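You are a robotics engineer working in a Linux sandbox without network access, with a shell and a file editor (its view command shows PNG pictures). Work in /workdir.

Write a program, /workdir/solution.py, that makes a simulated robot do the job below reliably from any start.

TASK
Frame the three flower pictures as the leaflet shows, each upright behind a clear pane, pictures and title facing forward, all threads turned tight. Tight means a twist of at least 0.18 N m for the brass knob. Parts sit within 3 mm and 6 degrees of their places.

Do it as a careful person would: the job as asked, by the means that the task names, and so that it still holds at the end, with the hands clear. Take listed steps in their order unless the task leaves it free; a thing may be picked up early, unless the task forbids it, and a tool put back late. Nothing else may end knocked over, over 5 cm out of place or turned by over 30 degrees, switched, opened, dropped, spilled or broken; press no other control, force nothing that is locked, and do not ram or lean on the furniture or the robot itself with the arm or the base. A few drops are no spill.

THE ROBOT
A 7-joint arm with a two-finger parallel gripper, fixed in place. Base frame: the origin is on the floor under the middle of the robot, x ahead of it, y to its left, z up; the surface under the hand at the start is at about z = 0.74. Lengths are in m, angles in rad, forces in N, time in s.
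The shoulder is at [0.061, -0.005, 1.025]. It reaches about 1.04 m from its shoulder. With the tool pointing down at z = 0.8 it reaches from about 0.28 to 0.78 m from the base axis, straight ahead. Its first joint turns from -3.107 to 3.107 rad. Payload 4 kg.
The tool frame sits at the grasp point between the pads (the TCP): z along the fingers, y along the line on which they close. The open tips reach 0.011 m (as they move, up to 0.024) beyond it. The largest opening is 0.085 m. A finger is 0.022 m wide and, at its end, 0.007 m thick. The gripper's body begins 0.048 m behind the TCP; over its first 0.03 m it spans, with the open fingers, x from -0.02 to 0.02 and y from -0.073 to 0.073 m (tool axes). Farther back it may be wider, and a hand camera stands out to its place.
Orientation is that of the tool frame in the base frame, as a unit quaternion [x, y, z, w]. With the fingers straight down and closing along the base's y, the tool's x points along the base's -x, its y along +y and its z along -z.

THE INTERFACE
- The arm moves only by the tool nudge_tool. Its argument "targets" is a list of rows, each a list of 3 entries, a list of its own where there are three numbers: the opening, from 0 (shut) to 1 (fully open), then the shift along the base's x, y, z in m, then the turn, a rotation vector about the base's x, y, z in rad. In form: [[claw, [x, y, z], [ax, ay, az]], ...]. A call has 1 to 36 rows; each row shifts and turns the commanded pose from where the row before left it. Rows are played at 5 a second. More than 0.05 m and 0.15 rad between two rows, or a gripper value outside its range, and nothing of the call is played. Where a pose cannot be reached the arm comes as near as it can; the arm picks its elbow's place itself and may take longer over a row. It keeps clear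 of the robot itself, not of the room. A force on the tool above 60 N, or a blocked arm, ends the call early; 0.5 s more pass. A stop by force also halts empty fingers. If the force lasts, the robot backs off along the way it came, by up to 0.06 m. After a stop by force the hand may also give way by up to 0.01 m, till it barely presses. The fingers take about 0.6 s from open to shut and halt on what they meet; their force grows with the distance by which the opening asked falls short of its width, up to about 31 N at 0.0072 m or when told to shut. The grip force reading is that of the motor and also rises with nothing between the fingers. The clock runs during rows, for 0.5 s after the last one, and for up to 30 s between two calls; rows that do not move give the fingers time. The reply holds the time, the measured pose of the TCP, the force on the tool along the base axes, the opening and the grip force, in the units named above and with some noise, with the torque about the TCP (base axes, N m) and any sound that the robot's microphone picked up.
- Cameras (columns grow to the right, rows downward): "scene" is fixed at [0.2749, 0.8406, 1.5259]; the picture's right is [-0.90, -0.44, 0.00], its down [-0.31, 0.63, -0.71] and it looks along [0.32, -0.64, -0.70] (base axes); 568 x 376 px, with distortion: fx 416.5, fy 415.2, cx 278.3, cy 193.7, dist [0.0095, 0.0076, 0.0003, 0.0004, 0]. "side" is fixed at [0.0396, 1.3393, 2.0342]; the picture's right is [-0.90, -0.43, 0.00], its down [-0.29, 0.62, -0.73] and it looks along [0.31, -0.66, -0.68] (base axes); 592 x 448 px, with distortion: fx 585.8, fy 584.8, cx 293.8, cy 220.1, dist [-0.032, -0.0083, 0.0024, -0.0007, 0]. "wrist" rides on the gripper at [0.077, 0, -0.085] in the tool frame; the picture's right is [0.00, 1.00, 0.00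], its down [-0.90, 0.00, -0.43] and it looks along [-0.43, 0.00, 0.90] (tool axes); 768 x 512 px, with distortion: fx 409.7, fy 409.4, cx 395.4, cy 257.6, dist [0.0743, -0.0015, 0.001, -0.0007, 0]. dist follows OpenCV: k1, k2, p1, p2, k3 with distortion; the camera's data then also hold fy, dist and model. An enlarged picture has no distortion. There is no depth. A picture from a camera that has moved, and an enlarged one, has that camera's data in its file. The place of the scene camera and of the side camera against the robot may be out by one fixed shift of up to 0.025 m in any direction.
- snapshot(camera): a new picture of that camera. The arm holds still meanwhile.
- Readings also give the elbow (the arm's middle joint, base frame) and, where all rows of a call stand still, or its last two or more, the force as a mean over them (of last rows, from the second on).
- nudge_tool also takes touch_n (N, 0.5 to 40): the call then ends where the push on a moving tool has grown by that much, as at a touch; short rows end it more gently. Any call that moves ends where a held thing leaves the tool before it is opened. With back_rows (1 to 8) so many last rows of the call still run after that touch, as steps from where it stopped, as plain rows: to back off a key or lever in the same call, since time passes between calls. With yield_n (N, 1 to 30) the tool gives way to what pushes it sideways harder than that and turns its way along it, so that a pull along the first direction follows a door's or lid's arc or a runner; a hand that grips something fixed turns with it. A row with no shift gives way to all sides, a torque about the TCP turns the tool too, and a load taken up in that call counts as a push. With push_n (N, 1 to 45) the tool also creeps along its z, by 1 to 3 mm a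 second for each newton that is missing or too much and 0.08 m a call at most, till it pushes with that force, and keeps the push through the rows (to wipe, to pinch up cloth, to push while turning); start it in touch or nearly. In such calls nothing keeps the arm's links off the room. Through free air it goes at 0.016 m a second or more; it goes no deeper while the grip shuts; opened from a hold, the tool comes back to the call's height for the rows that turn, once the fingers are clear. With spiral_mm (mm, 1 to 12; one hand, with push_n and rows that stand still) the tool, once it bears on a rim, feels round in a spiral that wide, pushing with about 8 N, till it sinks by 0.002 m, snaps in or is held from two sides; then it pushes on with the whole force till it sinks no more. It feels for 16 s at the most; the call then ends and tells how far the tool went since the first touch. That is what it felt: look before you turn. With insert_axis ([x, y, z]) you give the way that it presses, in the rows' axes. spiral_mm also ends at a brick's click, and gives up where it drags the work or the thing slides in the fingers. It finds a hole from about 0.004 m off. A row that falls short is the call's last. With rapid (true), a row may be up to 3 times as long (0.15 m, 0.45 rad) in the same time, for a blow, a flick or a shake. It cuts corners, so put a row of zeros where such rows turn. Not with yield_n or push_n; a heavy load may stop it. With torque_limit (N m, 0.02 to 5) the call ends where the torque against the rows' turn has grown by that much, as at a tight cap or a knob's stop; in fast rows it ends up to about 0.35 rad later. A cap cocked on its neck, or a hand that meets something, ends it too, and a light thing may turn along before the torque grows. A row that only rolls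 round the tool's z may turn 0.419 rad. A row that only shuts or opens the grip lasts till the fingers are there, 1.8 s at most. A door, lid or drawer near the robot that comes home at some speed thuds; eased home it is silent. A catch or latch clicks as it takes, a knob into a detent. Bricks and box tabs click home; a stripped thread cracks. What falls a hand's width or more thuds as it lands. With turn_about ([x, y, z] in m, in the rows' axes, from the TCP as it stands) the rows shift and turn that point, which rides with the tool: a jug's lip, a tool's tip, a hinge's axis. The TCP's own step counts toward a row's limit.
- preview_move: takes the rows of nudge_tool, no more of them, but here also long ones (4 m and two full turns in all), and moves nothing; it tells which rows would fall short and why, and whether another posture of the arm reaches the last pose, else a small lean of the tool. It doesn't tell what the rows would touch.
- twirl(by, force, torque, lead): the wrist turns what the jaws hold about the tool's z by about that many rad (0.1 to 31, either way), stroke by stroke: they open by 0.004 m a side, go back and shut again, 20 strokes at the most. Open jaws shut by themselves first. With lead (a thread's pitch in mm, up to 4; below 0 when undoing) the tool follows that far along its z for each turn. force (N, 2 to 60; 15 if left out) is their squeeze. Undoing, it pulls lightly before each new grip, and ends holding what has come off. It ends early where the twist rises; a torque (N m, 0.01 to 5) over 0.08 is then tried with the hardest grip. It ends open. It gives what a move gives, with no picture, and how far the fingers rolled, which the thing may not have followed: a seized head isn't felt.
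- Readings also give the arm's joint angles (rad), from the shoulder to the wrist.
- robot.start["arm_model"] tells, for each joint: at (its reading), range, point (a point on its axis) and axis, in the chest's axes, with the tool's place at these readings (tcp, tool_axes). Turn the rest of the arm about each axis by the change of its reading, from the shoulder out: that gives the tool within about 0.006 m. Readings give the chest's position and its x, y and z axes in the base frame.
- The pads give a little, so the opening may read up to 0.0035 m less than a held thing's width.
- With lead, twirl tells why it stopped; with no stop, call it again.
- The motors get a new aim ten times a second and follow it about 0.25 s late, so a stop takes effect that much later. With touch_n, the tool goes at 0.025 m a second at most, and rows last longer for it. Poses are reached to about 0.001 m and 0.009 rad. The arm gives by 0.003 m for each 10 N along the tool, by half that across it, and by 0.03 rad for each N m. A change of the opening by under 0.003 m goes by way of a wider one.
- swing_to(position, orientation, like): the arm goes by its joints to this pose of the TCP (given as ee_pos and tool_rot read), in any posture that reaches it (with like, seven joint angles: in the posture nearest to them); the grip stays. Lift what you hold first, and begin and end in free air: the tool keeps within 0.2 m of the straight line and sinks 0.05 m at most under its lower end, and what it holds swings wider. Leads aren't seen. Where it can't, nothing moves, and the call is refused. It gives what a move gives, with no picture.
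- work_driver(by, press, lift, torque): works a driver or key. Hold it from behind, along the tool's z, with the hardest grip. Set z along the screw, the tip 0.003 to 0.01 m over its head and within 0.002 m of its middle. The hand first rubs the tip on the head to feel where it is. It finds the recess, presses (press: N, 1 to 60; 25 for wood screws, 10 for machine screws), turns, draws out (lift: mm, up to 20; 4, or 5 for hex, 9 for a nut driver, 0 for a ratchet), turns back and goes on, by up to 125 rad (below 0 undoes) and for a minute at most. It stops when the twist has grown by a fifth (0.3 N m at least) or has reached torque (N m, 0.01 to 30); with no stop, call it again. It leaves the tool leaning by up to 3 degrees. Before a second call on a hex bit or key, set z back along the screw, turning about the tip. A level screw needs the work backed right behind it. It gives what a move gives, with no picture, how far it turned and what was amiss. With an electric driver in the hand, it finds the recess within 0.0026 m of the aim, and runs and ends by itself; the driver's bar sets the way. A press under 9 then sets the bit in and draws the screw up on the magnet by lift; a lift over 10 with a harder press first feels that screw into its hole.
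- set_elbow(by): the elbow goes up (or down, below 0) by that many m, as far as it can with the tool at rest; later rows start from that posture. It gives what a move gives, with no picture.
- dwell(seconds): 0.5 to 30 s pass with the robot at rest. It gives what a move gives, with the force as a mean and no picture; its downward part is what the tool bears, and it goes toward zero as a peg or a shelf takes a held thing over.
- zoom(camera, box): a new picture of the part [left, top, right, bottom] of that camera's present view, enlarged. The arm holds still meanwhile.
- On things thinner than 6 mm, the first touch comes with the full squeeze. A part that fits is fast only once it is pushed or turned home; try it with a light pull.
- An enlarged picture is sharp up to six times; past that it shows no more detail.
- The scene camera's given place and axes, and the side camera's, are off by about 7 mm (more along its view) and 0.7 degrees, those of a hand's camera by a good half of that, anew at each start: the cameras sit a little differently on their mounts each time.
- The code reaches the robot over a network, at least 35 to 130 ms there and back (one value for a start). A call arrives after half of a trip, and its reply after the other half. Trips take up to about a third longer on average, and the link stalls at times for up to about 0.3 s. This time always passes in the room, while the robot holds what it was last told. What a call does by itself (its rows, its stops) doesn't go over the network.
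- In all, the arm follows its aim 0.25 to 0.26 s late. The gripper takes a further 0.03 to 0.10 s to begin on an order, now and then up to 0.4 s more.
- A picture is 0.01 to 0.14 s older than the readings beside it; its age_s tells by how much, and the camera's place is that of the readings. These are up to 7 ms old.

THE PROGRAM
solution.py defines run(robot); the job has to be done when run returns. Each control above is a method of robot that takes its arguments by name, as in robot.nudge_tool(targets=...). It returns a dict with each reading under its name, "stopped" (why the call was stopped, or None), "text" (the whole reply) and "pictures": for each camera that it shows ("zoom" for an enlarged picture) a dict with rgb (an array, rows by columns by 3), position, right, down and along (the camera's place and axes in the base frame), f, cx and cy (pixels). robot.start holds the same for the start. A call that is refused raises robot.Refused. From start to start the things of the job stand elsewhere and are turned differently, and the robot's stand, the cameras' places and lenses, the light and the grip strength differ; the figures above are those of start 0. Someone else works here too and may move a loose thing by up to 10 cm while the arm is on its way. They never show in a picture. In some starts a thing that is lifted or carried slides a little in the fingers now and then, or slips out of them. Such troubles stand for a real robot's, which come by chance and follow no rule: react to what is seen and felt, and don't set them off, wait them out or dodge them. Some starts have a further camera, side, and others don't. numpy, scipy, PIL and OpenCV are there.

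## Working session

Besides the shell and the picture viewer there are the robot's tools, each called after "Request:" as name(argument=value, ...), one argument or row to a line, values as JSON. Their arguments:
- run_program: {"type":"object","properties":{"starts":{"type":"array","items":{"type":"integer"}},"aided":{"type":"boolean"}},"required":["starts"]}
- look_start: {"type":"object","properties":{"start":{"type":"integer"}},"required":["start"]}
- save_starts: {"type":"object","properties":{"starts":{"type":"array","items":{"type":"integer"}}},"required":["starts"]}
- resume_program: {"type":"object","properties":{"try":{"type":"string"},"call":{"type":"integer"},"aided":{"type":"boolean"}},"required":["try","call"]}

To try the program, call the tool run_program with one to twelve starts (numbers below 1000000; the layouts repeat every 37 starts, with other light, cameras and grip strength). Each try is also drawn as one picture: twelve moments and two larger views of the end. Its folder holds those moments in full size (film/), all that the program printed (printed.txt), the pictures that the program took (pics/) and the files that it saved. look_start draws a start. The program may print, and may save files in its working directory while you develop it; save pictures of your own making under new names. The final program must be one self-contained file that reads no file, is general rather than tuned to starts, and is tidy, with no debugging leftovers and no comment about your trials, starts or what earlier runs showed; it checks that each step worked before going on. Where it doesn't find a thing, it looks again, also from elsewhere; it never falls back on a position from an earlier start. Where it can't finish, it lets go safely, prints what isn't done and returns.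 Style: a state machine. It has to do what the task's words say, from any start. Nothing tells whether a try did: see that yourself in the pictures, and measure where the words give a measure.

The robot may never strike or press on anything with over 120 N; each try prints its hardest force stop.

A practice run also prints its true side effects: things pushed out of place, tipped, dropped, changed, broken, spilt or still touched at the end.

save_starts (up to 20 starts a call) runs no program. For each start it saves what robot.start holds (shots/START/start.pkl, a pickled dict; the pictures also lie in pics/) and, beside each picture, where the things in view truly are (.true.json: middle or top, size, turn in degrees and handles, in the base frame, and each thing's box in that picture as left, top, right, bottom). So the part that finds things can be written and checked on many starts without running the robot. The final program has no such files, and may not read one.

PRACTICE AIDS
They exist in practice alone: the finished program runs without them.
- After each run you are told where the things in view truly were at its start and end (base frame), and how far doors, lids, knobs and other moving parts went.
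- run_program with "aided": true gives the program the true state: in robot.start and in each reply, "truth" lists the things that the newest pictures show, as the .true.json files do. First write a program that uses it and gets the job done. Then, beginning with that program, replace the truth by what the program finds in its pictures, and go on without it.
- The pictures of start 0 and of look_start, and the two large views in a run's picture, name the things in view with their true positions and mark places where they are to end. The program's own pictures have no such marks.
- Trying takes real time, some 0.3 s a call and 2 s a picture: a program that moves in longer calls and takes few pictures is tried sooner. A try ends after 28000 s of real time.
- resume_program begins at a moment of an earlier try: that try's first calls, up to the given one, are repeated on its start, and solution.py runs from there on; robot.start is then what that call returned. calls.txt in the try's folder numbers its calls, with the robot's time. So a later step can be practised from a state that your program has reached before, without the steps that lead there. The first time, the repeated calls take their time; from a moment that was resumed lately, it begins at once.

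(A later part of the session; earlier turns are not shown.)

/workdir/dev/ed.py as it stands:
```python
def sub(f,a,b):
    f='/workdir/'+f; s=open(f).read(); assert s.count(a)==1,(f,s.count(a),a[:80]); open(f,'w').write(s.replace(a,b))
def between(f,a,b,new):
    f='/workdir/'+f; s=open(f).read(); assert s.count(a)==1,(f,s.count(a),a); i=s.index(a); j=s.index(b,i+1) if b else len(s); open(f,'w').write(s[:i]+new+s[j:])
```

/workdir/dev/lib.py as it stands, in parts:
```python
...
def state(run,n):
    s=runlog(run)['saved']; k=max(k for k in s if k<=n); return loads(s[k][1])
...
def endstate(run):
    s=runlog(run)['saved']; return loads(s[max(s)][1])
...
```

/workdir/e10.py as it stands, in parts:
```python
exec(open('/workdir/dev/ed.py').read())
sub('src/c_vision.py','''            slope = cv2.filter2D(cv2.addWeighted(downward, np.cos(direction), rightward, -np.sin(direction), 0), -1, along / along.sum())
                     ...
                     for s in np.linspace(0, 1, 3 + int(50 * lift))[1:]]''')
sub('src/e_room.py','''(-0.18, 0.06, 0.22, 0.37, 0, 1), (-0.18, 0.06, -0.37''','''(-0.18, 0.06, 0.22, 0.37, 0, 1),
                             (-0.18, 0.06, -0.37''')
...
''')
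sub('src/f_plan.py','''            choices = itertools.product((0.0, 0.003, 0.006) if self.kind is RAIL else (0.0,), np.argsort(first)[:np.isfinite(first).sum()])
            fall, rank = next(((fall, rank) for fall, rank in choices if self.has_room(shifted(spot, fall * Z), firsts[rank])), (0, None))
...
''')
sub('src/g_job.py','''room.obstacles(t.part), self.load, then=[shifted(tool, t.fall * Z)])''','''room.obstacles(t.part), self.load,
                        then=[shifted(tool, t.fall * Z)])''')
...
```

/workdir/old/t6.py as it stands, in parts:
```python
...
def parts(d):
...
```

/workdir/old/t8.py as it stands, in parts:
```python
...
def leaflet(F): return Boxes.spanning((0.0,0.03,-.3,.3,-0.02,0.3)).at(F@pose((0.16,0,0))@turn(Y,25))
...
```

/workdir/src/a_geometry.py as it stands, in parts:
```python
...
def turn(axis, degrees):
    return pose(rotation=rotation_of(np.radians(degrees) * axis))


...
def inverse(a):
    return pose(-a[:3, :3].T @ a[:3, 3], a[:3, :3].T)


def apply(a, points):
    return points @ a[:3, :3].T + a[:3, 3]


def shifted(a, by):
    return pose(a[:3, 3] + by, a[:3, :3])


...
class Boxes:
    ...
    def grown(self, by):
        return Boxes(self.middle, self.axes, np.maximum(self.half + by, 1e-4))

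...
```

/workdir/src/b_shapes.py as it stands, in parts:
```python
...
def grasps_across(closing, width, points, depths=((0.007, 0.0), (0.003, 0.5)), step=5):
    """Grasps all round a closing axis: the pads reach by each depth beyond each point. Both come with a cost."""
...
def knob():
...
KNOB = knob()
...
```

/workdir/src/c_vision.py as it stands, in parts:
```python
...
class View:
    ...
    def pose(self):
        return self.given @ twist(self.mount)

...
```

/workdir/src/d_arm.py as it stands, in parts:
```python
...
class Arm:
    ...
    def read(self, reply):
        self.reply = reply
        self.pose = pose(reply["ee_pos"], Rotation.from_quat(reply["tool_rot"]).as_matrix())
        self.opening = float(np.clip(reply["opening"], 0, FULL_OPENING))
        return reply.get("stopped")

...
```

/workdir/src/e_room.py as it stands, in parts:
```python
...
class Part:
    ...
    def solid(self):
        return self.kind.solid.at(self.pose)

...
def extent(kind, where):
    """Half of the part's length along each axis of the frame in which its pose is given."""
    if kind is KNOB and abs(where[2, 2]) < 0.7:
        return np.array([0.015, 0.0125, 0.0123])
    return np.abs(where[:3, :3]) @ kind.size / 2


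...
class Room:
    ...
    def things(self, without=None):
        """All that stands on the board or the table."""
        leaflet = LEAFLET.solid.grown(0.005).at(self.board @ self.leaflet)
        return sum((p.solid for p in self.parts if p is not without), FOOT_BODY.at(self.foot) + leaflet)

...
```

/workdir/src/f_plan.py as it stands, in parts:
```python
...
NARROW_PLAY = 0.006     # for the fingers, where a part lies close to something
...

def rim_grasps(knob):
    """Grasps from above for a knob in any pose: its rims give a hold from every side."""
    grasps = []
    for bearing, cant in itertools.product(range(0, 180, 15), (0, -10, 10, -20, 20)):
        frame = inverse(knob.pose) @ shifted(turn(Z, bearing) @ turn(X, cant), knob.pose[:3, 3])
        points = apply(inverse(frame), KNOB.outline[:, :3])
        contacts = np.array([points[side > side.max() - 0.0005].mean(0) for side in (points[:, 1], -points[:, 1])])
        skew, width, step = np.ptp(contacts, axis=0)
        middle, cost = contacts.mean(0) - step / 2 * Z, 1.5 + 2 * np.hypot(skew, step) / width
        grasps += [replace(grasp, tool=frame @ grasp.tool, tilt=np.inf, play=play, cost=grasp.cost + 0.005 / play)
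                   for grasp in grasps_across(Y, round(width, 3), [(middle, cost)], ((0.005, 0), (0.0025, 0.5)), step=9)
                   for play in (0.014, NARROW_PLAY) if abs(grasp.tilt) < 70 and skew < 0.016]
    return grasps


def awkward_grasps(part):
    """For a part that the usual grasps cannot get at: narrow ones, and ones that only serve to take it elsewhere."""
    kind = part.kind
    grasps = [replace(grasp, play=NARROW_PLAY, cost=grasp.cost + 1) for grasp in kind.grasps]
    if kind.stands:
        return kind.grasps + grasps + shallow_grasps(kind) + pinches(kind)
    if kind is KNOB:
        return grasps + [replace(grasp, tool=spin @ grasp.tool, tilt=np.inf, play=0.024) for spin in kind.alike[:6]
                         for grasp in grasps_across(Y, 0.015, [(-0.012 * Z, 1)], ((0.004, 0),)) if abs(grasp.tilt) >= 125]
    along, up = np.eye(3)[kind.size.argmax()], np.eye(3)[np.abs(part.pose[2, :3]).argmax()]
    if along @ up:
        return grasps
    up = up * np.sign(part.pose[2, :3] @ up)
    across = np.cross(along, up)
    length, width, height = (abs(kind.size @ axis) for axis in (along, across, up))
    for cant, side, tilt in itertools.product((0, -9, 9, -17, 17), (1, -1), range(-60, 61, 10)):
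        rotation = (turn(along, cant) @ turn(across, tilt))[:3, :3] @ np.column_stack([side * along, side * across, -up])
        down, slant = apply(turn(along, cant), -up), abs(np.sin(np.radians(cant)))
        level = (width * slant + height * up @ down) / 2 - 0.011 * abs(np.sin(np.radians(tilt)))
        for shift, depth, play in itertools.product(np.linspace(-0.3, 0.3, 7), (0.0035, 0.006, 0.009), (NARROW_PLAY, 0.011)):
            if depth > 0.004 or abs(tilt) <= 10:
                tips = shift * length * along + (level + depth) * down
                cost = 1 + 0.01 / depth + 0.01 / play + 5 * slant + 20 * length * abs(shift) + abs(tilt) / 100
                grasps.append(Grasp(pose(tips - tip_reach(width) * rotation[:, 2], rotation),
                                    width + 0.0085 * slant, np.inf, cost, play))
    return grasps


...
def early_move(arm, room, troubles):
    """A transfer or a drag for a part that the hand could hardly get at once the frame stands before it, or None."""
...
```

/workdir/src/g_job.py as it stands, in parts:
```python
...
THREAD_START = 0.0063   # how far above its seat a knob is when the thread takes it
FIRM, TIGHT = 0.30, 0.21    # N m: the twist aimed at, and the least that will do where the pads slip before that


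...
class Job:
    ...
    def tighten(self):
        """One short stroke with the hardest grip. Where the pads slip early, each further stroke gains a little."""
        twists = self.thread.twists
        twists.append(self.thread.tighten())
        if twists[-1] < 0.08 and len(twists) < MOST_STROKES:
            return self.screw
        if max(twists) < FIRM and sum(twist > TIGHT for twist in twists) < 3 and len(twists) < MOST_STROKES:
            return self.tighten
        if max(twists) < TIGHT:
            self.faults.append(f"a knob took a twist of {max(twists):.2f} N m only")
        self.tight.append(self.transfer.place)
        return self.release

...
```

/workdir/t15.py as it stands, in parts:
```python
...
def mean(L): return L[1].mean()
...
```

View /workdir/pics/m.png

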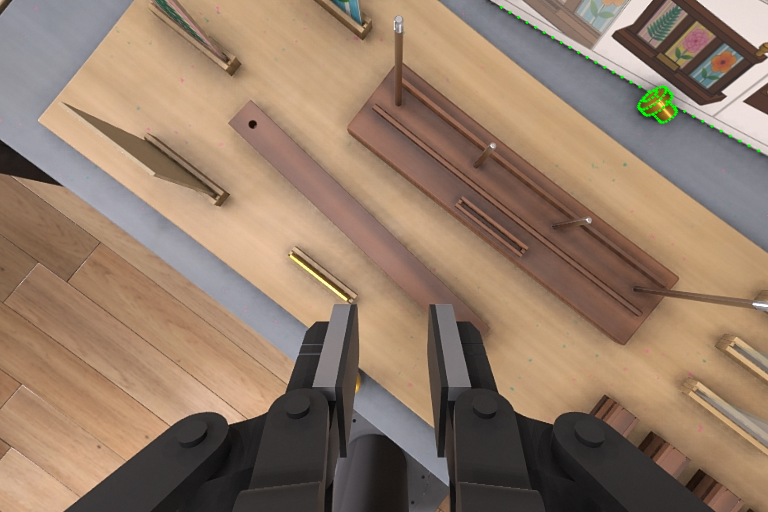

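```bash
cd /workdir && cat > e1.py <<'EOF'
exec(open('/workdir/dev/ed.py').read())
sub('src/e_room.py','LEAFLET.solid.grown(0.005)','LEAFLET.solid.grown(0.004)')
between('src/f_plan.py','def rim_grasps(','def awkward_grasps(','''def rim_grasps(knob):
    """Grasps from above for a knob in any pose: its rims give a hold from every side."""
    grasps = []
    for bearing, cant in itertools.product(range(0, 180, 15), (0, -10, 10, -20, 20)):
        frame = inverse(knob.pose) @ shifted(turn(Z, bearing) @ turn(X, cant), knob.pose[:3, 3])
        rims = apply(inverse(frame), KNOB.outline[:, :3])
        contacts = np.array([rims[side > side.max() - 0.0005].mean(0) for side in (rims[:, 1], -rims[:, 1])])
        skew, width, step = np.ptp(contacts, axis=0)
        points = [(contacts.mean(0) + (aside, 0, -step / 2), 1.5 + 2 * np.hypot(skew, step) / width + 200 * abs(aside))
                  for aside in (0, -0.006, 0.006) if abs(aside) + skew / 2 < 0.0085]
        grasps += [replace(grasp, tool=frame @ grasp.tool, tilt=np.inf, play=play, cost=grasp.cost + 0.005 / play)
                   for grasp in grasps_across(Y, round(width, 3), points, ((0.005, 0), (0.0025, 0.5)), step=9)
                   for play in (0.014, NARROW_PLAY) if abs(grasp.tilt) < 70]
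    return grasps


''')
EOF
python e1.py; cat > t100.py <<'EOF'
exec(open('dev/lib.py').read())
QUIET=1
rng=np.random.default_rng(int(sys.argv[1])+5)
runs=sorted(os.path.basename(os.path.dirname(f)) for f in glob.glob('runs/03[12]_*/dev.pkl'))
def show(r,b):
    if b is None: return 'NONE'
    if isinstance(b,Drag): return 'DRAG'
    return 'ok'
if sys.argv[1]=='1':
    S=state('036_start343',102); t0=time.time(); print(show(S['room'],early_move(S['arm'],S['room'],[])),time.time()-t0)
for run in runs[int(sys.argv[1])::2]:
    S=endstate(run); r0=S['room']; arm=S['arm']; out=[]
    for k in range(5):
        r=copy.copy(r0); r.drags=[]; r.parts=[]
        y=rng.uniform(-.17,.17); x,z=[(0.0,0.02),(rng.uniform(.05,.06),0),(rng.uniform(.06,.1),0),(rng.uniform(.127,.135),-.012),(r.leaflet[0,3]+(y-r.leaflet[1,3])*r.leaflet[0,1]-.014,-.012)][k]
        lie=KNOB.lies[rng.integers(4)]
        p=Part(KNOB,r.board@shifted(turn(Z,rng.uniform(0,360))@lie,(x,y,z+extent(KNOB,lie)[2]))); r.parts.append(p)
        t0=time.time(); b=early_move(arm,r,[])
        out.append(f'{x:.2f},{y:.2f} {show(r,b)} {time.time()-t0:.0f}s')
    print(np.linalg.norm((r0.foot[:3,3]-arm.shoulder)[:2]).round(3),' | '.join(out),flush=True)
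EOF
(timeout 200 python t100.py 0 > /tmp/a0 2>&1 &) ; timeout 200 python t100.py 1 > /tmp/a1 2>&1; sleep 10; cat /tmp/a0 /tmp/a1
```

```text
0.647 0.00,0.10 DRAG 3s | 0.05,-0.03 ok 1s | 0.10,-0.09 ok 2s | 0.13,-0.00 ok 2s | 0.18,0.13 ok 1s
0.553 0.00,0.13 ok 1s | 0.05,-0.02 ok 1s | 0.09,0.07 ok 1s | 0.13,0.10 ok 2s | 0.16,-0.14 ok 1s
0.664 0.00,0.15 ok 1s | 0.05,-0.01 ok 2s | 0.09,0.05 ok 1s | 0.13,-0.04 ok 3s | 0.19,0.08 NONE 1s
0.692 0.00,0.02 DRAG 3s | 0.05,-0.17 ok 2s | 0.09,0.17 DRAG 1s | 0.13,-0.15 ok 1s | 0.14,-0.00 ok 1s
0.666 0.00,-0.02 ok 2s | 0.05,0.13 ok 1s | 0.08,-0.06 ok 3s | 0.13,0.06 ok 1s | 0.18,-0.10 ok 1s
0.575 0.00,-0.05 ok 3s | 0.05,0.15 ok 1s | 0.09,0.13 ok 2s | 0.13,-0.00 ok 2s | 0.16,-0.16 ok 1s
ok 3.335423231124878
0.575 0.00,0.01 ok 1s | 0.05,0.06 ok 4s | 0.10,0.12 ok 2s | 0.13,-0.10 ok 2s | 0.18,-0.11 ok 1s
0.63 0.00,-0.12 ok 1s | 0.05,0.13 ok 2s | 0.10,-0.05 ok 1s | 0.13,0.11 ok 1s | 0.20,-0.17 ok 1s
0.575 0.00,-0.08 ok 2s | 0.06,0.01 ok 3s | 0.10,-0.10 ok 1s | 0.13,0.13 ok 1s | 0.14,0.02 ok 1s
0.643 0.00,-0.15 ok 1s | 0.06,-0.01 ok 2s | 0.06,0.16 DRAG 2s | 0.13,-0.10 ok 2s | 0.15,0.09 ok 1s
0.666 0.00,0.03 ok 2s | 0.06,-0.11 ok 1s | 0.09,-0.02 ok 3s | 0.13,-0.16 DRAG 3s | 0.13,0.15 DRAG 1s
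```

```bash
cd /workdir && cat > e1.py <<'EOF'
exec(open('/workdir/dev/ed.py').read())
g='src/g_job.py'
sub(g,'''FIRM, TIGHT = 0.30, 0.21    # N m: the twist aimed at, and the least that will do where the pads slip before that
''','''TIGHT = 0.18            # N m: the twist that is asked for
FIRM, ENOUGH = 0.30, 0.21   # the twist aimed at, and one that will do where the pads slip before that
''')
sub(g,'sum(twist > TIGHT for twist in twists)','sum(twist > ENOUGH for twist in twists)')
EOF
python e1.py; python final.py; cp solution.py old/final_037.py; rm -rf old/src_037; cp -r src old/src_037
```

```text
unused local turn_over least 1814
unused local bring_out least 1825
unused local prospect least 1814
unused local prospect least 1825
undefined set()
2662 lines; over 120: 63 over 135: 0 max 130
```

Request:
run_program(
  starts=[73,47,1000,1003,1005,1011,1014,1018,1021,1028],
)

```text
start 73: the program ran to its end; ended at 1107 s after 620 calls; force stops 0; side effects: none; picture: runs/037_start73/film.png
truly, at the start (base frame, m): grooved post middle [0.462, 0.07, 0.766], turned -90.0 degrees; grooved post middle [0.462, 0.015, 0.766], turned -90.0 degrees; grooved post middle [0.462, -0.04, 0.766], turned -90.0 degrees; grooved post middle [0.462, -0.095, 0.766], turned -90.0 degrees; fern picture middle [0.545, 0.615, 0.808], turned -90.0 degrees; acrylic pane middle [0.575, -0.015, 0.808], turned -90.0 degrees; rose picture middle [0.435, 0.545, 0.808], turned -90.0 degrees; acrylic pane middle [0.63, -0.015, 0.808], turned -90.0 degrees; poppy picture middle [0.655, 0.535, 0.808], turned -90.0 degrees; acrylic pane middle [0.685, -0.015, 0.808], turned -90.0 degrees; top rail middle [0.51, 0.275, 0.759], turned -90.0 degrees; title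 plate middle [0.435, 0.375, 0.763], turned -90.0 degrees; brass knob middle [0.694, 0.365, 0.767], turned -176.0 degrees; brass knob middle [0.491, 0.475, 0.767], turned -100.0 degrees; framing board middle [0.555, 0.275, 0.753], turned -90.0 degrees; frame foot middle [0.607, 0.275, 0.831], turned -90.0 degrees
truly, at the end (base frame, m): grooved post middle [0.615, 0.421, 0.829], turned -90.0 degrees; grooved post middle [0.615, 0.229, 0.829], turned -90.0 degrees; grooved post middle [0.615, 0.132, 0.829], turned -89.0 degrees; grooved post middle [0.615, 0.324, 0.829], turned -88.0 degrees; fern picture middle [0.622, 0.373, 0.828], turned -90.0 degrees; acrylic pane middle [0.608, 0.179, 0.828], turned -90.0 degrees; rose picture middle [0.621, 0.276, 0.828], turned -90.0 degrees; acrylic pane middle [0.608, 0.372, 0.828], turned -90.0 degrees; poppy picture middle [0.621, 0.18, 0.828], turned -90.0 degrees; acrylic pane middle [0.609, 0.276, 0.828], turned -90.0 degrees; top rail middle [0.614, 0.276, 0.893], turned -90.0 degrees; title plate middle [0.577, 0.277, 0.783], turned -89.0 degrees; brass knob middle [0.614, 0.132, 0.915], turned -55.0 degrees; brass knob middle [0.615, 0.42, 0.915], turned -146.0 degrees; frame foot middle [0.607, 0.276, 0.831], turned -90.0 degrees; framing board middle [0.555, 0.275, 0.753], turned -90.0 degrees
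Setback: the arm was stopped in row 14: the held thing left the tool; the commanded pose is now the measured one.
The frame is built.

start 47: the program ran to its end; ended at 1092 s after 677 calls; force stops 0; side effects: none; picture: runs/037_start47/film.png
truly, at the start (base frame, m): grooved post middle [0.412, 0.02, 0.766], turned -90.0 degrees; grooved post middle [0.412, -0.035, 0.766], turned -90.0 degrees; grooved post middle [0.412, -0.09, 0.766], turned -90.0 degrees; grooved post middle [0.412, -0.145, 0.766], turned -90.0 degrees; fern picture middle [0.495, 0.565, 0.808], turned -90.0 degrees; acrylic pane middle [0.525, -0.065, 0.808], turned -90.0 degrees; rose picture middle [0.385, 0.495, 0.808], turned -90.0 degrees; acrylic pane middle [0.58, -0.065, 0.808], turned -90.0 degrees; poppy picture middle [0.605, 0.485, 0.808], turned -90.0 degrees; acrylic pane middle [0.635, -0.065, 0.808], turned -90.0 degrees; top rail middle [0.449, 0.325, 0.759], turned 85.0 degrees; title plate middle [0.385, 0.325, 0.763], turned -90.0 degrees; brass knob middle [0.32, 0.239, 0.755], turned 39.0 degrees; brass knob middle [0.653, 0.185, 0.767], turned -6.0 degrees; frame foot middle [0.557, 0.225, 0.831], turned -90.0 degrees; framing board middle [0.505, 0.225, 0.753], turned -90.0 degrees
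truly, at the end (base frame, m): grooved post middle [0.565, 0.273, 0.829], turned -90.0 degrees; grooved post middle [0.565, 0.08, 0.829], turned -92.0 degrees; grooved post middle [0.565, 0.177, 0.829], turned -89.0 degrees; grooved post middle [0.566, 0.369, 0.829], turned -88.0 degrees; fern picture middle [0.572, 0.321, 0.828], turned -90.0 degrees; acrylic pane middle [0.559, 0.225, 0.828], turned -90.0 degrees; rose picture middle [0.572, 0.225, 0.828], turned -90.0 degrees; acrylic pane middle [0.559, 0.129, 0.828], turned -90.0 degrees; poppy picture middle [0.572, 0.129, 0.828], turned -90.0 degrees; acrylic pane middle [0.559, 0.321, 0.828], turned -90.0 degrees; top rail middle [0.564, 0.224, 0.893], turned 90.0 degrees; title plate middle [0.527, 0.225, 0.783], turned -90.0 degrees; brass knob middle [0.566, 0.369, 0.915], turned -10.0 degrees; brass knob middle [0.565, 0.081, 0.915], turned -106.0 degrees; frame foot middle [0.557, 0.225, 0.831], turned -90.0 degrees; framing board middle [0.505, 0.225, 0.753], turned -90.0 degrees
Setback: the knob is not where it was.
The frame is built.

start 1000: the program ran to its end; ended at 1127 s after 685 calls; force stops 0; side effects: none; picture: runs/037_start1000/film.png
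truly, at the start (base frame, m): grooved post middle [0.305, -0.206, 0.766], turned -135.0 degrees; grooved post middle [0.267, -0.245, 0.766], turned -135.0 degrees; grooved post middle [0.228, -0.284, 0.766], turned -135.0 degrees; grooved post middle [0.189, -0.323, 0.766], turned -135.0 degrees; fern picture middle [0.75, 0.12, 0.808], turned -135.0 degrees; acrylic pane middle [0.325, -0.346, 0.808], turned -135.0 degrees; rose picture middle [0.622, 0.148, 0.808], turned -135.0 degrees; acrylic pane middle [0.364, -0.385, 0.808], turned -135.0 degrees; poppy picture middle [0.771, -0.014, 0.808], turned -135.0 degrees; acrylic pane middle [0.403, -0.424, 0.808], turned -135.0 degrees; top rail middle [0.655, -0.218, 0.759], turned -123.0 degrees; title plate middle [0.502, 0.028, 0.763], turned -135.0 degrees; brass knob middle [0.173, -0.202, 0.755], turned 154.0 degrees; brass knob middle [0.346, -0.176, 0.767], turned -9.0 degrees; frame foot middle [0.553, -0.164, 0.831], turned -135.0 degrees; framing board middle [0.516, -0.127, 0.753], turned -135.0 degrees
truly, at the end (base frame, m): grooved post middle [0.661, -0.068, 0.829], turned -133.0 degrees; grooved post middle [0.525, -0.204, 0.829], turned -135.0 degrees; grooved post middle [0.457, -0.271, 0.829], turned 44.0 degrees; grooved post middle [0.593, -0.136, 0.829], turned -134.0 degrees; fern picture middle [0.632, -0.106, 0.828], turned -135.0 degrees; acrylic pane middle [0.622, -0.097, 0.828], turned -135.0 degrees; rose picture middle [0.564, -0.175, 0.828], turned -135.0 degrees; acrylic pane middle [0.555, -0.165, 0.828], turned -135.0 degrees; poppy picture middle [0.496, -0.242, 0.828], turned -135.0 degrees; acrylic pane middle [0.486, -0.233, 0.828], turned -135.0 degrees; top rail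 middle [0.558, -0.169, 0.893], turned -135.0 degrees; title plate middle [0.532, -0.143, 0.783], turned -135.0 degrees; brass knob middle [0.457, -0.271, 0.915], turned 72.0 degrees; brass knob middle [0.661, -0.068, 0.915], turned -85.0 degrees; frame foot middle [0.553, -0.164, 0.831], turned -135.0 degrees; framing board middle [0.516, -0.127, 0.753], turned -135.0 degrees
The frame is built.

start 1003: the program ran to its end; ended at 1001 s after 572 calls; force stops 0; side effects: none; picture: runs/037_start1003/film.png
truly, at the start (base frame, m): grooved post middle [0.462, 0.12, 0.766], turned -90.0 degrees; grooved post middle [0.462, 0.065, 0.766], turned -90.0 degrees; grooved post middle [0.462, 0.01, 0.766], turned -90.0 degrees; grooved post middle [0.462, -0.045, 0.766], turned -90.0 degrees; fern picture middle [0.545, 0.665, 0.808], turned -90.0 degrees; acrylic pane middle [0.575, 0.035, 0.808], turned -90.0 degrees; rose picture middle [0.435, 0.595, 0.808], turned -90.0 degrees; acrylic pane middle [0.63, 0.035, 0.808], turned -90.0 degrees; poppy picture middle [0.655, 0.585, 0.808], turned -90.0 degrees; acrylic pane middle [0.685, 0.035, 0.808], turned -90.0 degrees; top rail middle [0.493, 0.468, 0.759], turned -94.0 degrees; title plate middle [0.435, 0.425, 0.763], turned -90.0 degrees; brass knob middle [0.508, 0.198, 0.767], turned -135.0 degrees; brass knob middle [0.707, 0.303, 0.767], turned -150.0 degrees; framing board middle [0.555, 0.325, 0.753], turned -90.0 degrees; frame foot middle [0.607, 0.325, 0.831], turned -90.0 degrees
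truly, at the end (base frame, m): grooved post middle [0.615, 0.373, 0.829], turned -92.0 degrees; grooved post middle [0.614, 0.277, 0.829], turned -92.0 degrees; grooved post middle [0.614, 0.181, 0.829], turned 91.0 degrees; grooved post middle [0.615, 0.469, 0.829], turned -90.0 degrees; fern picture middle [0.621, 0.421, 0.828], turned -90.0 degrees; acrylic pane middle [0.608, 0.326, 0.828], turned -90.0 degrees; rose picture middle [0.621, 0.325, 0.828], turned -90.0 degrees; acrylic pane middle [0.608, 0.422, 0.828], turned -90.0 degrees; poppy picture middle [0.621, 0.229, 0.828], turned -90.0 degrees; acrylic pane middle [0.607, 0.23, 0.828], turned -90.0 degrees; top rail middle [0.615, 0.324, 0.893], turned -90.0 degrees; title plate middle [0.577, 0.325, 0.783], turned -90.0 degrees; brass knob middle [0.615, 0.469, 0.915], turned -177.0 degrees; brass knob middle [0.614, 0.181, 0.915], turned -100.0 degrees; frame foot middle [0.606, 0.325, 0.831], turned -90.0 degrees; framing board middle [0.555, 0.325, 0.753], turned -90.0 degrees
Setback: the fingers missed the knob.
The frame is built.

start 1005: the program ran to its end; ended at 1161 s after 679 calls; force stops 0; side effects: none; picture: runs/037_start1005/film.png
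truly, at the start (base frame, m): grooved post middle [0.412, 0.07, 0.766], turned -90.0 degrees; grooved post middle [0.412, 0.015, 0.766], turned -90.0 degrees; grooved post middle [0.412, -0.04, 0.766], turned -90.0 degrees; grooved post middle [0.412, -0.095, 0.766], turned -90.0 degrees; fern picture middle [0.495, 0.615, 0.808], turned -90.0 degrees; acrylic pane middle [0.525, -0.015, 0.808], turned -90.0 degrees; rose picture middle [0.385, 0.545, 0.808], turned -90.0 degrees; acrylic pane middle [0.58, -0.015, 0.808], turned -90.0 degrees; poppy picture middle [0.605, 0.535, 0.808], turned -90.0 degrees; acrylic pane middle [0.635, -0.015, 0.808], turned -90.0 degrees; top rail middle [0.46, 0.275, 0.759], turned -90.0 degrees; title plate middle [0.385, 0.375, 0.763], turned -90.0 degrees; brass knob middle [0.689, 0.092, 0.755], turned 20.0 degrees; brass knob middle [0.312, 0.284, 0.755], turned -66.0 degrees; framing board middle [0.505, 0.275, 0.753], turned -90.0 degrees; frame foot middle [0.557, 0.275, 0.831], turned -90.0 degrees
truly, at the end (base frame, m): grooved post middle [0.565, 0.42, 0.829], turned -91.0 degrees; grooved post middle [0.564, 0.228, 0.829], turned 90.0 degrees; grooved post middle [0.564, 0.324, 0.829], turned -91.0 degrees; grooved post middle [0.564, 0.131, 0.829], turned 90.0 degrees; fern picture middle [0.571, 0.372, 0.828], turned -90.0 degrees; acrylic pane middle [0.558, 0.276, 0.828], turned -90.0 degrees; rose picture middle [0.571, 0.276, 0.828], turned -90.0 degrees; acrylic pane middle [0.558, 0.372, 0.828], turned -90.0 degrees; poppy picture middle [0.571, 0.179, 0.828], turned -90.0 degrees; acrylic pane middle [0.558, 0.179, 0.828], turned 90.0 degrees; top rail middle [0.564, 0.275, 0.893], turned -90.0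 degrees; title plate middle [0.527, 0.275, 0.783], turned -90.0 degrees; brass knob middle [0.564, 0.132, 0.915], turned 5.0 degrees; brass knob middle [0.565, 0.42, 0.915], turned -52.0 degrees; frame foot middle [0.557, 0.276, 0.831], turned -90.0 degrees; framing board middle [0.505, 0.275, 0.753], turned -90.0 degrees
Setback: the arm was stopped in row 13: the held thing left the tool; the commanded pose is now the measured one.
Setback: the arm was stopped in row 15: the held thing left the tool; the commanded pose is now the measured one.
The frame is built.

start 1011: the program ran to its end; ended at 969 s after 569 calls; force stops 0; side effects: none; picture: runs/037_start1011/film.png
truly, at the start (base frame, m): grooved post middle [0.512, 0.02, 0.766], turned -90.0 degrees; grooved post middle [0.512, -0.035, 0.766], turned -90.0 degrees; grooved post middle [0.512, -0.09, 0.766], turned -90.0 degrees; grooved post middle [0.512, -0.145, 0.766], turned -90.0 degrees; fern picture middle [0.595, 0.565, 0.808], turned -90.0 degrees; acrylic pane middle [0.625, -0.065, 0.808], turned -90.0 degrees; rose picture middle [0.485, 0.495, 0.808], turned -90.0 degrees; acrylic pane middle [0.68, -0.065, 0.808], turned -90.0 degrees; poppy picture middle [0.705, 0.485, 0.808], turned -90.0 degrees; acrylic pane middle [0.735, -0.065, 0.808], turned -90.0 degrees; top rail middle [0.769, 0.455, 0.759], turned 93.0 degrees; title plate middle [0.485, 0.325, 0.763], turned -90.0 degrees; brass knob middle [0.425, 0.535, 0.755], turned -45.0 degrees; brass knob middle [0.414, -0.148, 0.755], turned 176.0 degrees; framing board middle [0.605, 0.225, 0.753], turned -90.0 degrees
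truly, at the end (base frame, m): grooved post middle [0.664, 0.273, 0.829], turned -90.0 degrees; grooved post middle [0.665, 0.177, 0.829], turned -90.0 degrees; grooved post middle [0.664, 0.081, 0.829], turned -90.0 degrees; grooved post middle [0.665, 0.369, 0.829], turned 89.0 degrees; fern picture middle [0.671, 0.321, 0.828], turned -90.0 degrees; acrylic pane middle [0.657, 0.128, 0.828], turned -90.0 degrees; rose picture middle [0.671, 0.225, 0.828], turned -90.0 degrees; acrylic pane middle [0.658, 0.322, 0.828], turned -90.0 degrees; poppy picture middle [0.671, 0.129, 0.828], turned -90.0 degrees; acrylic pane middle [0.658, 0.225, 0.828], turned -90.0 degrees; top rail middle [0.665, 0.224, 0.893], turned 90.0 degrees; title plate middle [0.627, 0.225, 0.783], turned -90.0 degrees; brass knob middle [0.665, 0.369, 0.915], turned -60.0 degrees; brass knob middle [0.664, 0.081, 0.915], turned 37.0 degrees; frame foot middle [0.657, 0.225, 0.831], turned -90.0 degrees; framing board middle [0.605, 0.225, 0.753], turned -90.0 degrees
The frame is built.

start 1014: the program ran to its end; ended at 1050 s after 629 calls; force stops 0; side effects: none; picture: runs/037_start1014/film.png
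truly, at the start (base frame, m): grooved post middle [0.512, 0.02, 0.766], turned -90.0 degrees; grooved post middle [0.512, -0.035, 0.766], turned -90.0 degrees; grooved post middle [0.512, -0.09, 0.766], turned -90.0 degrees; grooved post middle [0.512, -0.145, 0.766], turned -90.0 degrees; fern picture middle [0.595, 0.565, 0.808], turned -90.0 degrees; acrylic pane middle [0.625, -0.065, 0.808], turned -90.0 degrees; rose picture middle [0.485, 0.495, 0.808], turned -90.0 degrees; acrylic pane middle [0.68, -0.065, 0.808], turned -90.0 degrees; poppy picture middle [0.705, 0.485, 0.808], turned -90.0 degrees; acrylic pane middle [0.735, -0.065, 0.808], turned -90.0 degrees; top rail middle [0.428, 0.27, 0.757], turned -85.0 degrees; title plate middle [0.485, 0.325, 0.763], turned -90.0 degrees; brass knob middle [0.748, 0.036, 0.767], turned 112.0 degrees; brass knob middle [0.468, 0.067, 0.767], turned 140.0 degrees; framing board middle [0.605, 0.225, 0.753], turned -90.0 degrees; frame foot middle [0.657, 0.225, 0.831], turned -90.0 degrees
truly, at the end (base frame, m): grooved post middle [0.667, 0.37, 0.829], turned -89.0 degrees; grooved post middle [0.666, 0.081, 0.829], turned -91.0 degrees; grooved post middle [0.666, 0.178, 0.829], turned -91.0 degrees; grooved post middle [0.666, 0.274, 0.829], turned -90.0 degrees; fern picture middle [0.673, 0.322, 0.828], turned -90.0 degrees; acrylic pane middle [0.66, 0.226, 0.828], turned -90.0 degrees; rose picture middle [0.672, 0.226, 0.828], turned -90.0 degrees; acrylic pane middle [0.66, 0.322, 0.828], turned -90.0 degrees; poppy picture middle [0.673, 0.129, 0.828], turned -90.0 degrees; acrylic pane middle [0.66, 0.129, 0.828], turned -90.0 degrees; top rail middle [0.666, 0.226, 0.893], turned -90.0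 degrees; title plate middle [0.629, 0.225, 0.783], turned -90.0 degrees; brass knob middle [0.666, 0.081, 0.915], turned -152.0 degrees; brass knob middle [0.667, 0.369, 0.915], turned 144.0 degrees; frame foot middle [0.658, 0.225, 0.831], turned -90.0 degrees; framing board middle [0.606, 0.225, 0.753], turned -90.0 degrees
The frame is built.

start 1018: the program ran to its end; ended at 1214 s after 716 calls; force stops 0; side effects: none; picture: runs/037_start1018/film.png
truly, at the start (base frame, m): grooved post middle [0.412, 0.12, 0.766], turned -90.0 degrees; grooved post middle [0.412, 0.065, 0.766], turned -90.0 degrees; grooved post middle [0.412, 0.01, 0.766], turned -90.0 degrees; grooved post middle [0.412, -0.045, 0.766], turned -90.0 degrees; fern picture middle [0.495, 0.665, 0.808], turned -90.0 degrees; acrylic pane middle [0.525, 0.035, 0.808], turned -90.0 degrees; rose picture middle [0.385, 0.595, 0.808], turned -90.0 degrees; acrylic pane middle [0.58, 0.035, 0.808], turned -90.0 degrees; poppy picture middle [0.605, 0.585, 0.808], turned -90.0 degrees; acrylic pane middle [0.635, 0.035, 0.808], turned -90.0 degrees; top rail middle [0.316, 0.468, 0.747], turned -89.0 degrees; title plate middle [0.385, 0.425, 0.763], turned -90.0 degrees; brass knob middle [0.653, 0.257, 0.767], turned -30.0 degrees; brass knob middle [0.408, 0.199, 0.767], turned -53.0 degrees
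truly, at the end (base frame, m): grooved post middle [0.564, 0.277, 0.829], turned 90.0 degrees; grooved post middle [0.563, 0.18, 0.829], turned 91.0 degrees; grooved post middle [0.565, 0.372, 0.829], turned -91.0 degrees; grooved post middle [0.566, 0.469, 0.829], turned -89.0 degrees; fern picture middle [0.572, 0.421, 0.828], turned -91.0 degrees; acrylic pane middle [0.558, 0.325, 0.828], turned -90.0 degrees; rose picture middle [0.571, 0.325, 0.828], turned -90.0 degrees; acrylic pane middle [0.559, 0.421, 0.828], turned -91.0 degrees; poppy picture middle [0.57, 0.228, 0.828], turned -91.0 degrees; acrylic pane middle [0.557, 0.228, 0.828], turned -91.0 degrees; top rail middle [0.565, 0.324, 0.893], turned -91.0 degrees; title plate middle [0.527, 0.326, 0.783], turned -91.0 degrees; brass knob middle [0.566, 0.469, 0.915], turned 71.0 degrees; brass knob middle [0.563, 0.181, 0.915], turned 141.0 degrees; frame foot middle [0.557, 0.325, 0.831], turned -90.0 degrees; framing board middle [0.505, 0.325, 0.753], turned -90.0 degrees
Setback: the fingers missed the post.
The frame is built.

start 1021: the program ran to its end; ended at 1084 s after 597 calls; force stops 0; side effects: none; picture: runs/037_start1021/film.png
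truly, at the start (base frame, m): grooved post middle [0.462, 0.02, 0.766], turned -90.0 degrees; grooved post middle [0.462, -0.035, 0.766], turned -90.0 degrees; grooved post middle [0.462, -0.09, 0.766], turned -90.0 degrees; grooved post middle [0.462, -0.145, 0.766], turned -90.0 degrees; fern picture middle [0.545, 0.565, 0.808], turned -90.0 degrees; acrylic pane middle [0.575, -0.065, 0.808], turned -90.0 degrees; rose picture middle [0.435, 0.495, 0.808], turned -90.0 degrees; acrylic pane middle [0.63, -0.065, 0.808], turned -90.0 degrees; poppy picture middle [0.655, 0.485, 0.808], turned -90.0 degrees; acrylic pane middle [0.685, -0.065, 0.808], turned -90.0 degrees; top rail middle [0.51, 0.225, 0.759], turned -90.0 degrees; title plate middle [0.435, 0.325, 0.763], turned -90.0 degrees; brass knob middle [0.709, 0.259, 0.767], turned -44.0 degrees; brass knob middle [0.683, 0.063, 0.767], turned 67.0 degrees
truly, at the end (base frame, m): grooved post middle [0.615, 0.37, 0.829], turned -91.0 degrees; grooved post middle [0.614, 0.274, 0.829], turned -89.0 degrees; grooved post middle [0.615, 0.081, 0.829], turned -90.0 degrees; grooved post middle [0.615, 0.178, 0.829], turned 90.0 degrees; fern picture middle [0.621, 0.321, 0.828], turned -90.0 degrees; acrylic pane middle [0.608, 0.225, 0.828], turned -90.0 degrees; rose picture middle [0.621, 0.225, 0.828], turned -90.0 degrees; acrylic pane middle [0.608, 0.129, 0.828], turned -90.0 degrees; poppy picture middle [0.621, 0.129, 0.828], turned -90.0 degrees; acrylic pane middle [0.608, 0.322, 0.828], turned -90.0 degrees; top rail middle [0.615, 0.224, 0.893], turned -90.0 degrees; title plate middle [0.577, 0.226, 0.783], turned -90.0 degrees; brass knob middle [0.614, 0.081, 0.915], turned -32.0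 degrees; brass knob middle [0.615, 0.369, 0.915], turned 138.0 degrees; frame foot middle [0.607, 0.225, 0.831], turned -90.0 degrees; framing board middle [0.555, 0.225, 0.753], turned -90.0 degrees
Setback: the post is not where it was.
The frame is built.

start 1028: the program ran to its end; ended at 1341 s after 791 calls; force stops 0; side effects: none; picture: runs/037_start1028/film.png
truly, at the start (base frame, m): grooved post middle [0.412, 0.02, 0.766], turned -90.0 degrees; grooved post middle [0.412, -0.035, 0.766], turned -90.0 degrees; grooved post middle [0.412, -0.09, 0.766], turned -90.0 degrees; grooved post middle [0.412, -0.145, 0.766], turned -90.0 degrees; fern picture middle [0.495, 0.565, 0.808], turned -90.0 degrees; acrylic pane middle [0.525, -0.065, 0.808], turned -90.0 degrees; rose picture middle [0.385, 0.495, 0.808], turned -90.0 degrees; acrylic pane middle [0.58, -0.065, 0.808], turned -90.0 degrees; poppy picture middle [0.605, 0.485, 0.808], turned -90.0 degrees; acrylic pane middle [0.635, -0.065, 0.808], turned -90.0 degrees; top rail middle [0.46, 0.225, 0.759], turned -90.0 degrees; title plate middle [0.385, 0.325, 0.763], turned -90.0 degrees; brass knob middle [0.654, 0.321, 0.767], turned 71.0 degrees; brass knob middle [0.479, 0.456, 0.767], turned 68.0 degrees; frame foot middle [0.557, 0.225, 0.831], turned -90.0 degrees; framing board middle [0.505, 0.225, 0.753], turned -90.0 degrees
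truly, at the end (base frame, m): grooved post middle [0.564, 0.273, 0.829], turned -88.0 degrees; grooved post middle [0.564, 0.178, 0.829], turned -89.0 degrees; grooved post middle [0.564, 0.082, 0.829], turned -92.0 degrees; grooved post middle [0.565, 0.369, 0.829], turned -91.0 degrees; fern picture middle [0.571, 0.321, 0.828], turned -90.0 degrees; acrylic pane middle [0.558, 0.13, 0.828], turned -90.0 degrees; rose picture middle [0.571, 0.225, 0.828], turned -91.0 degrees; acrylic pane middle [0.558, 0.322, 0.828], turned -90.0 degrees; poppy picture middle [0.571, 0.129, 0.828], turned -90.0 degrees; acrylic pane middle [0.558, 0.225, 0.828], turned -91.0 degrees; top rail middle [0.563, 0.226, 0.893], turned -90.0 degrees; title plate middle [0.526, 0.226, 0.783], turned -90.0 degrees; brass knob middle [0.564, 0.081, 0.915], turned -134.0 degrees; brass knob middle [0.565, 0.369, 0.915], turned -34.0 degrees; frame foot middle [0.556, 0.225, 0.831], turned -90.0 degrees; framing board middle [0.505, 0.225, 0.753], turned -90.0 degrees
Setback: the post slipped out of the fingers.
Setback: the post does not go in.
Setback: the arm fell short.
Setback: the arm was stopped in row 7: the held thing left the tool; the commanded pose is now the measured one.
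Setback: the knob slipped out of the fingers.
The frame is built.
```

```bash
cd /workdir && python -c "
import cv2,numpy as np,glob,os
ims=[]
for s in (73,47,1000,1003,1005,1011,1014,1018,1021,1028):
    fs=sorted(glob.glob(f'runs/037_start{s}/pics/*_wrist.png'),key=lambda f:int(os.path.basename(f).split('_')[0]))
    im=cv2.imread(fs[-1])[20:420,130:660]
    ims.append(cv2.putText(np.ascontiguousarray(im),str(s),(5,25),0,.9,(0,255,0),2))
ims+=[ims[0]*0]*2
cv2.imwrite('pics/m.png',np.vstack([np.hstack(ims[i:i+3]) for i in range(0,12,3)]))"
```

```text
(no output)
```

View /workdir/pics/m.png

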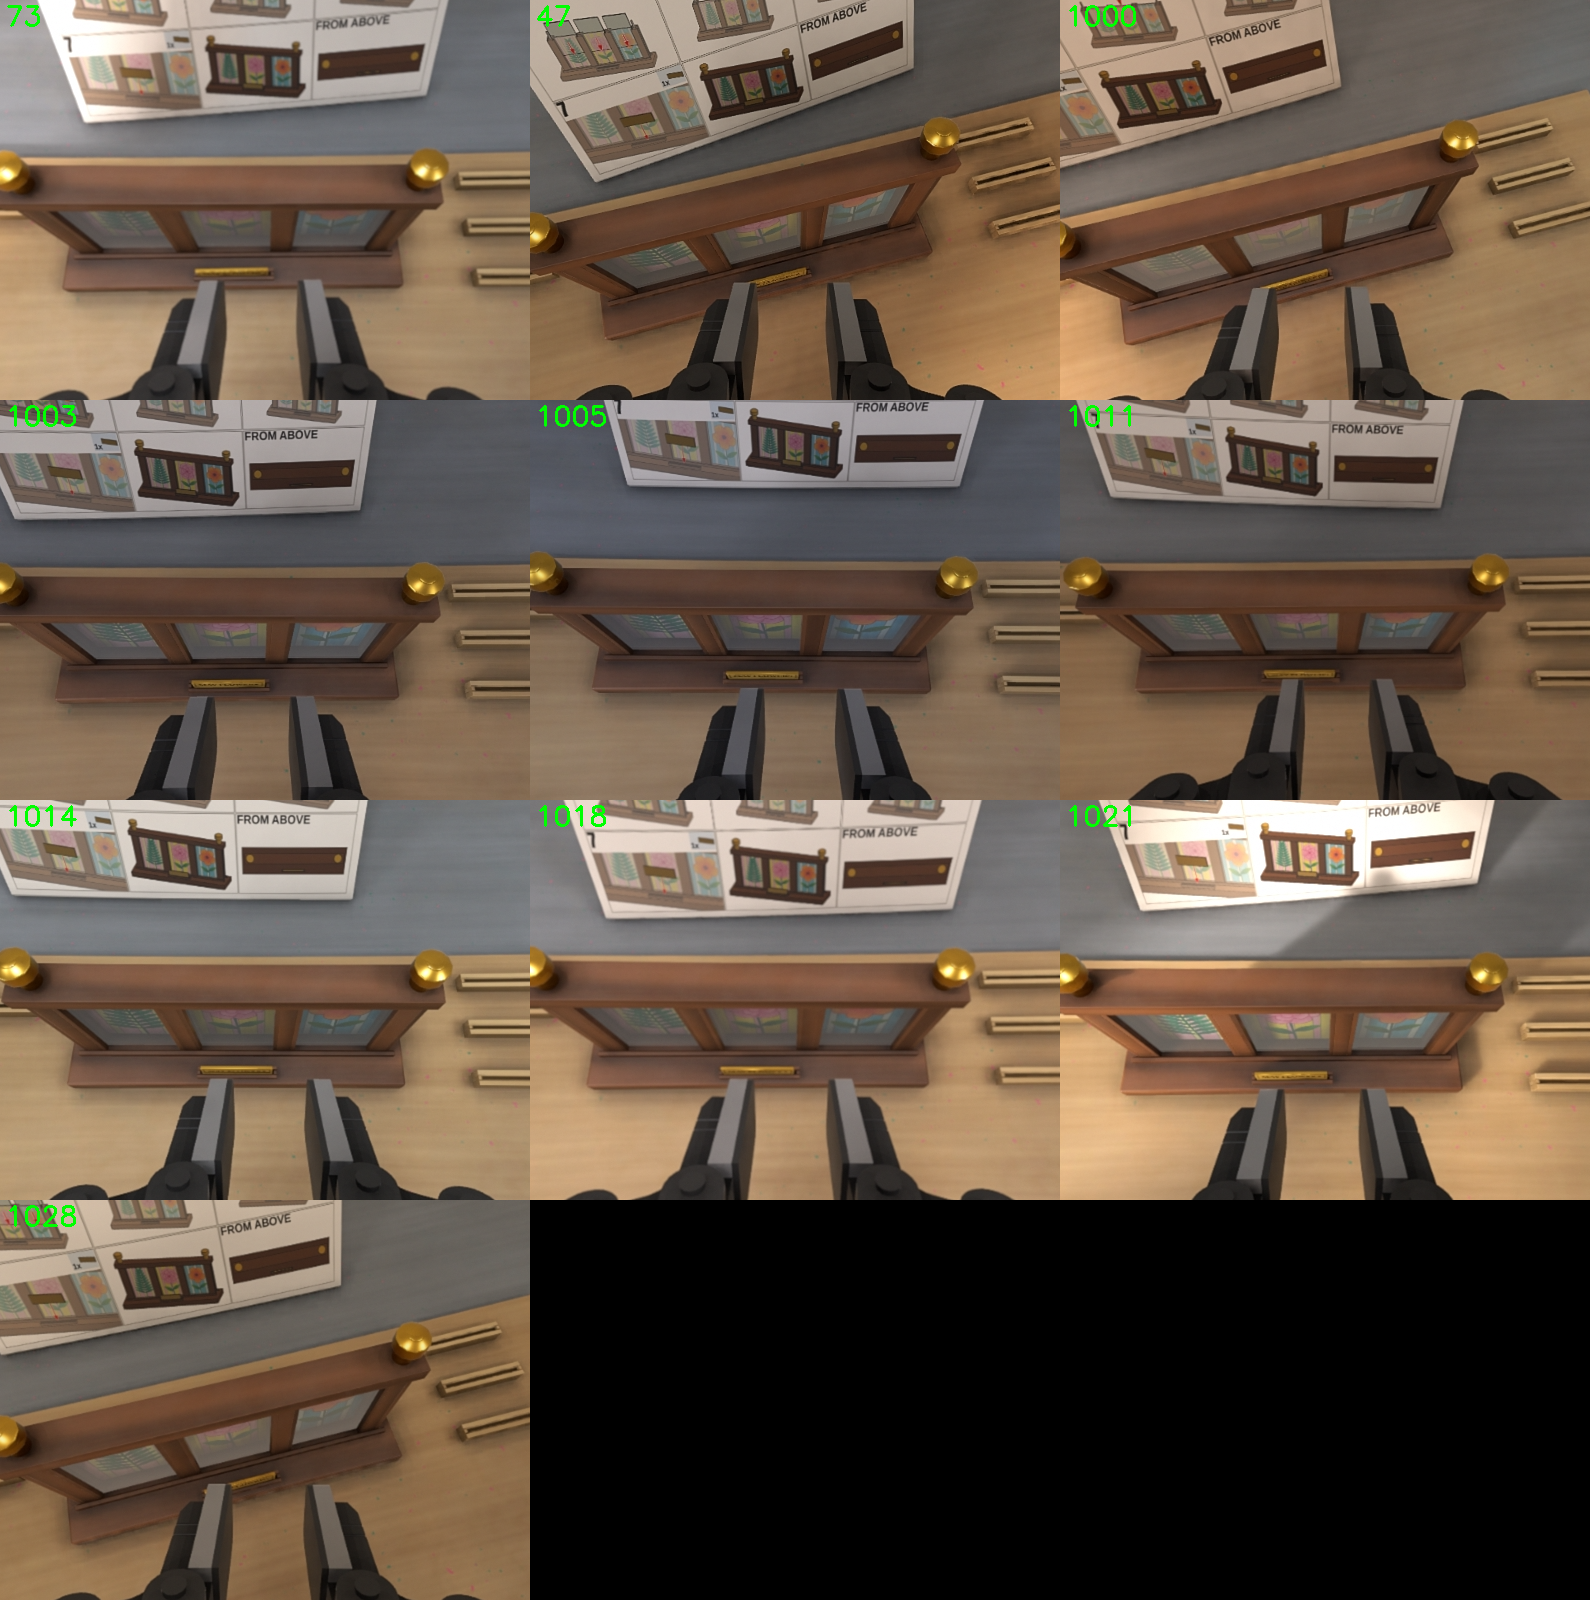

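```bash
cd /workdir && python -c "
import cv2,numpy as np,glob,os
ims=[]
for s in (73,47,1000,1003,1005,1011,1014,1018,1021,1028):
    fs=sorted(glob.glob(f'runs/037_start{s}/pics/*_wrist.png'),key=lambda f:int(os.path.basename(f).split('_')[0]))
    im=cv2.imread(fs[-3])[130:330,220:570]
    ims.append(cv2.putText(np.ascontiguousarray(im),str(s),(5,25),0,.7,(0,255,0),2))
ims+=[ims[0]*0]*2
cv2.imwrite('pics/m.png',np.vstack([np.hstack(ims[i:i+4]) for i in range(0,12,4)]))"
```

```text
(no output)
```

View /workdir/pics/m.png

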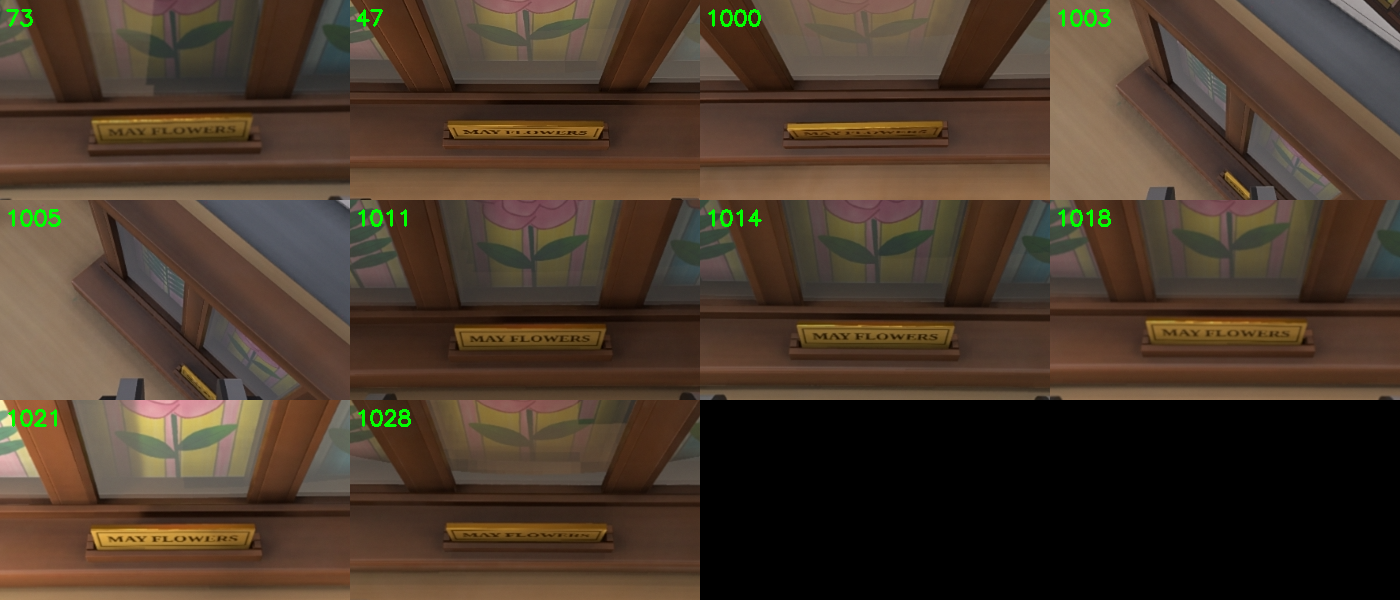

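```bash
cd /workdir && python -c "
import cv2,numpy as np,glob,os
ims=[]
for s in (1003,1005):
    fs=sorted(glob.glob(f'runs/037_start{s}/pics/*_wrist.png'),key=lambda f:int(os.path.basename(f).split('_')[0]))
    ims.append(cv2.imread(fs[-5])[130:330,220:570])
cv2.imwrite('pics/m.png',np.hstack(ims))"; sed -n 1,32p solution.py; grep -nE "note\(|LOUD|def miss\b|open\(|pickle|truth|start [0-9]|trial|debug|TODO" solution.py | head; grep -n "print(" solution.py | cut -c1-150
```

```text
"""Builds the standing frame: posts, pictures, panes, top rail, knobs and title plate.

Poses are 4 x 4 matrices in the base frame unless said otherwise. The foot's frame has its origin
under the middle of its row of rods, x to the back, y to the left and z up. The board's frame is
that of the foot where the foot belongs, and a part's frame has these same axes when the part sits
in its place.
"""
import contextlib
import copy
import functools
import itertools
from collections import Counter
from dataclasses import dataclass, replace

import cv2
import numpy as np
from scipy.spatial.transform import Rotation

X, Y, Z = np.eye(3)


# ---------------------------------------------------------------------------------- poses

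def unit(v):
    return v / np.maximum(np.linalg.norm(v, axis=-1, keepdims=True), 1e-12)


def pose(position=(0, 0, 0), rotation=None):
    matrix = np.eye(4)
    matrix[:3, 3] = position
    if rotation is not None:
        matrix[:3, :3] = rotation
2105:        print(f"Setback: {setback}.")
2645:        print("The frame is built" + (f", but {' and '.join(faults)}." if faults else "."))
2656:        print(f"Stopped: {self.reason}. Not done: {undone or 'the last look at the frame'}.")
```

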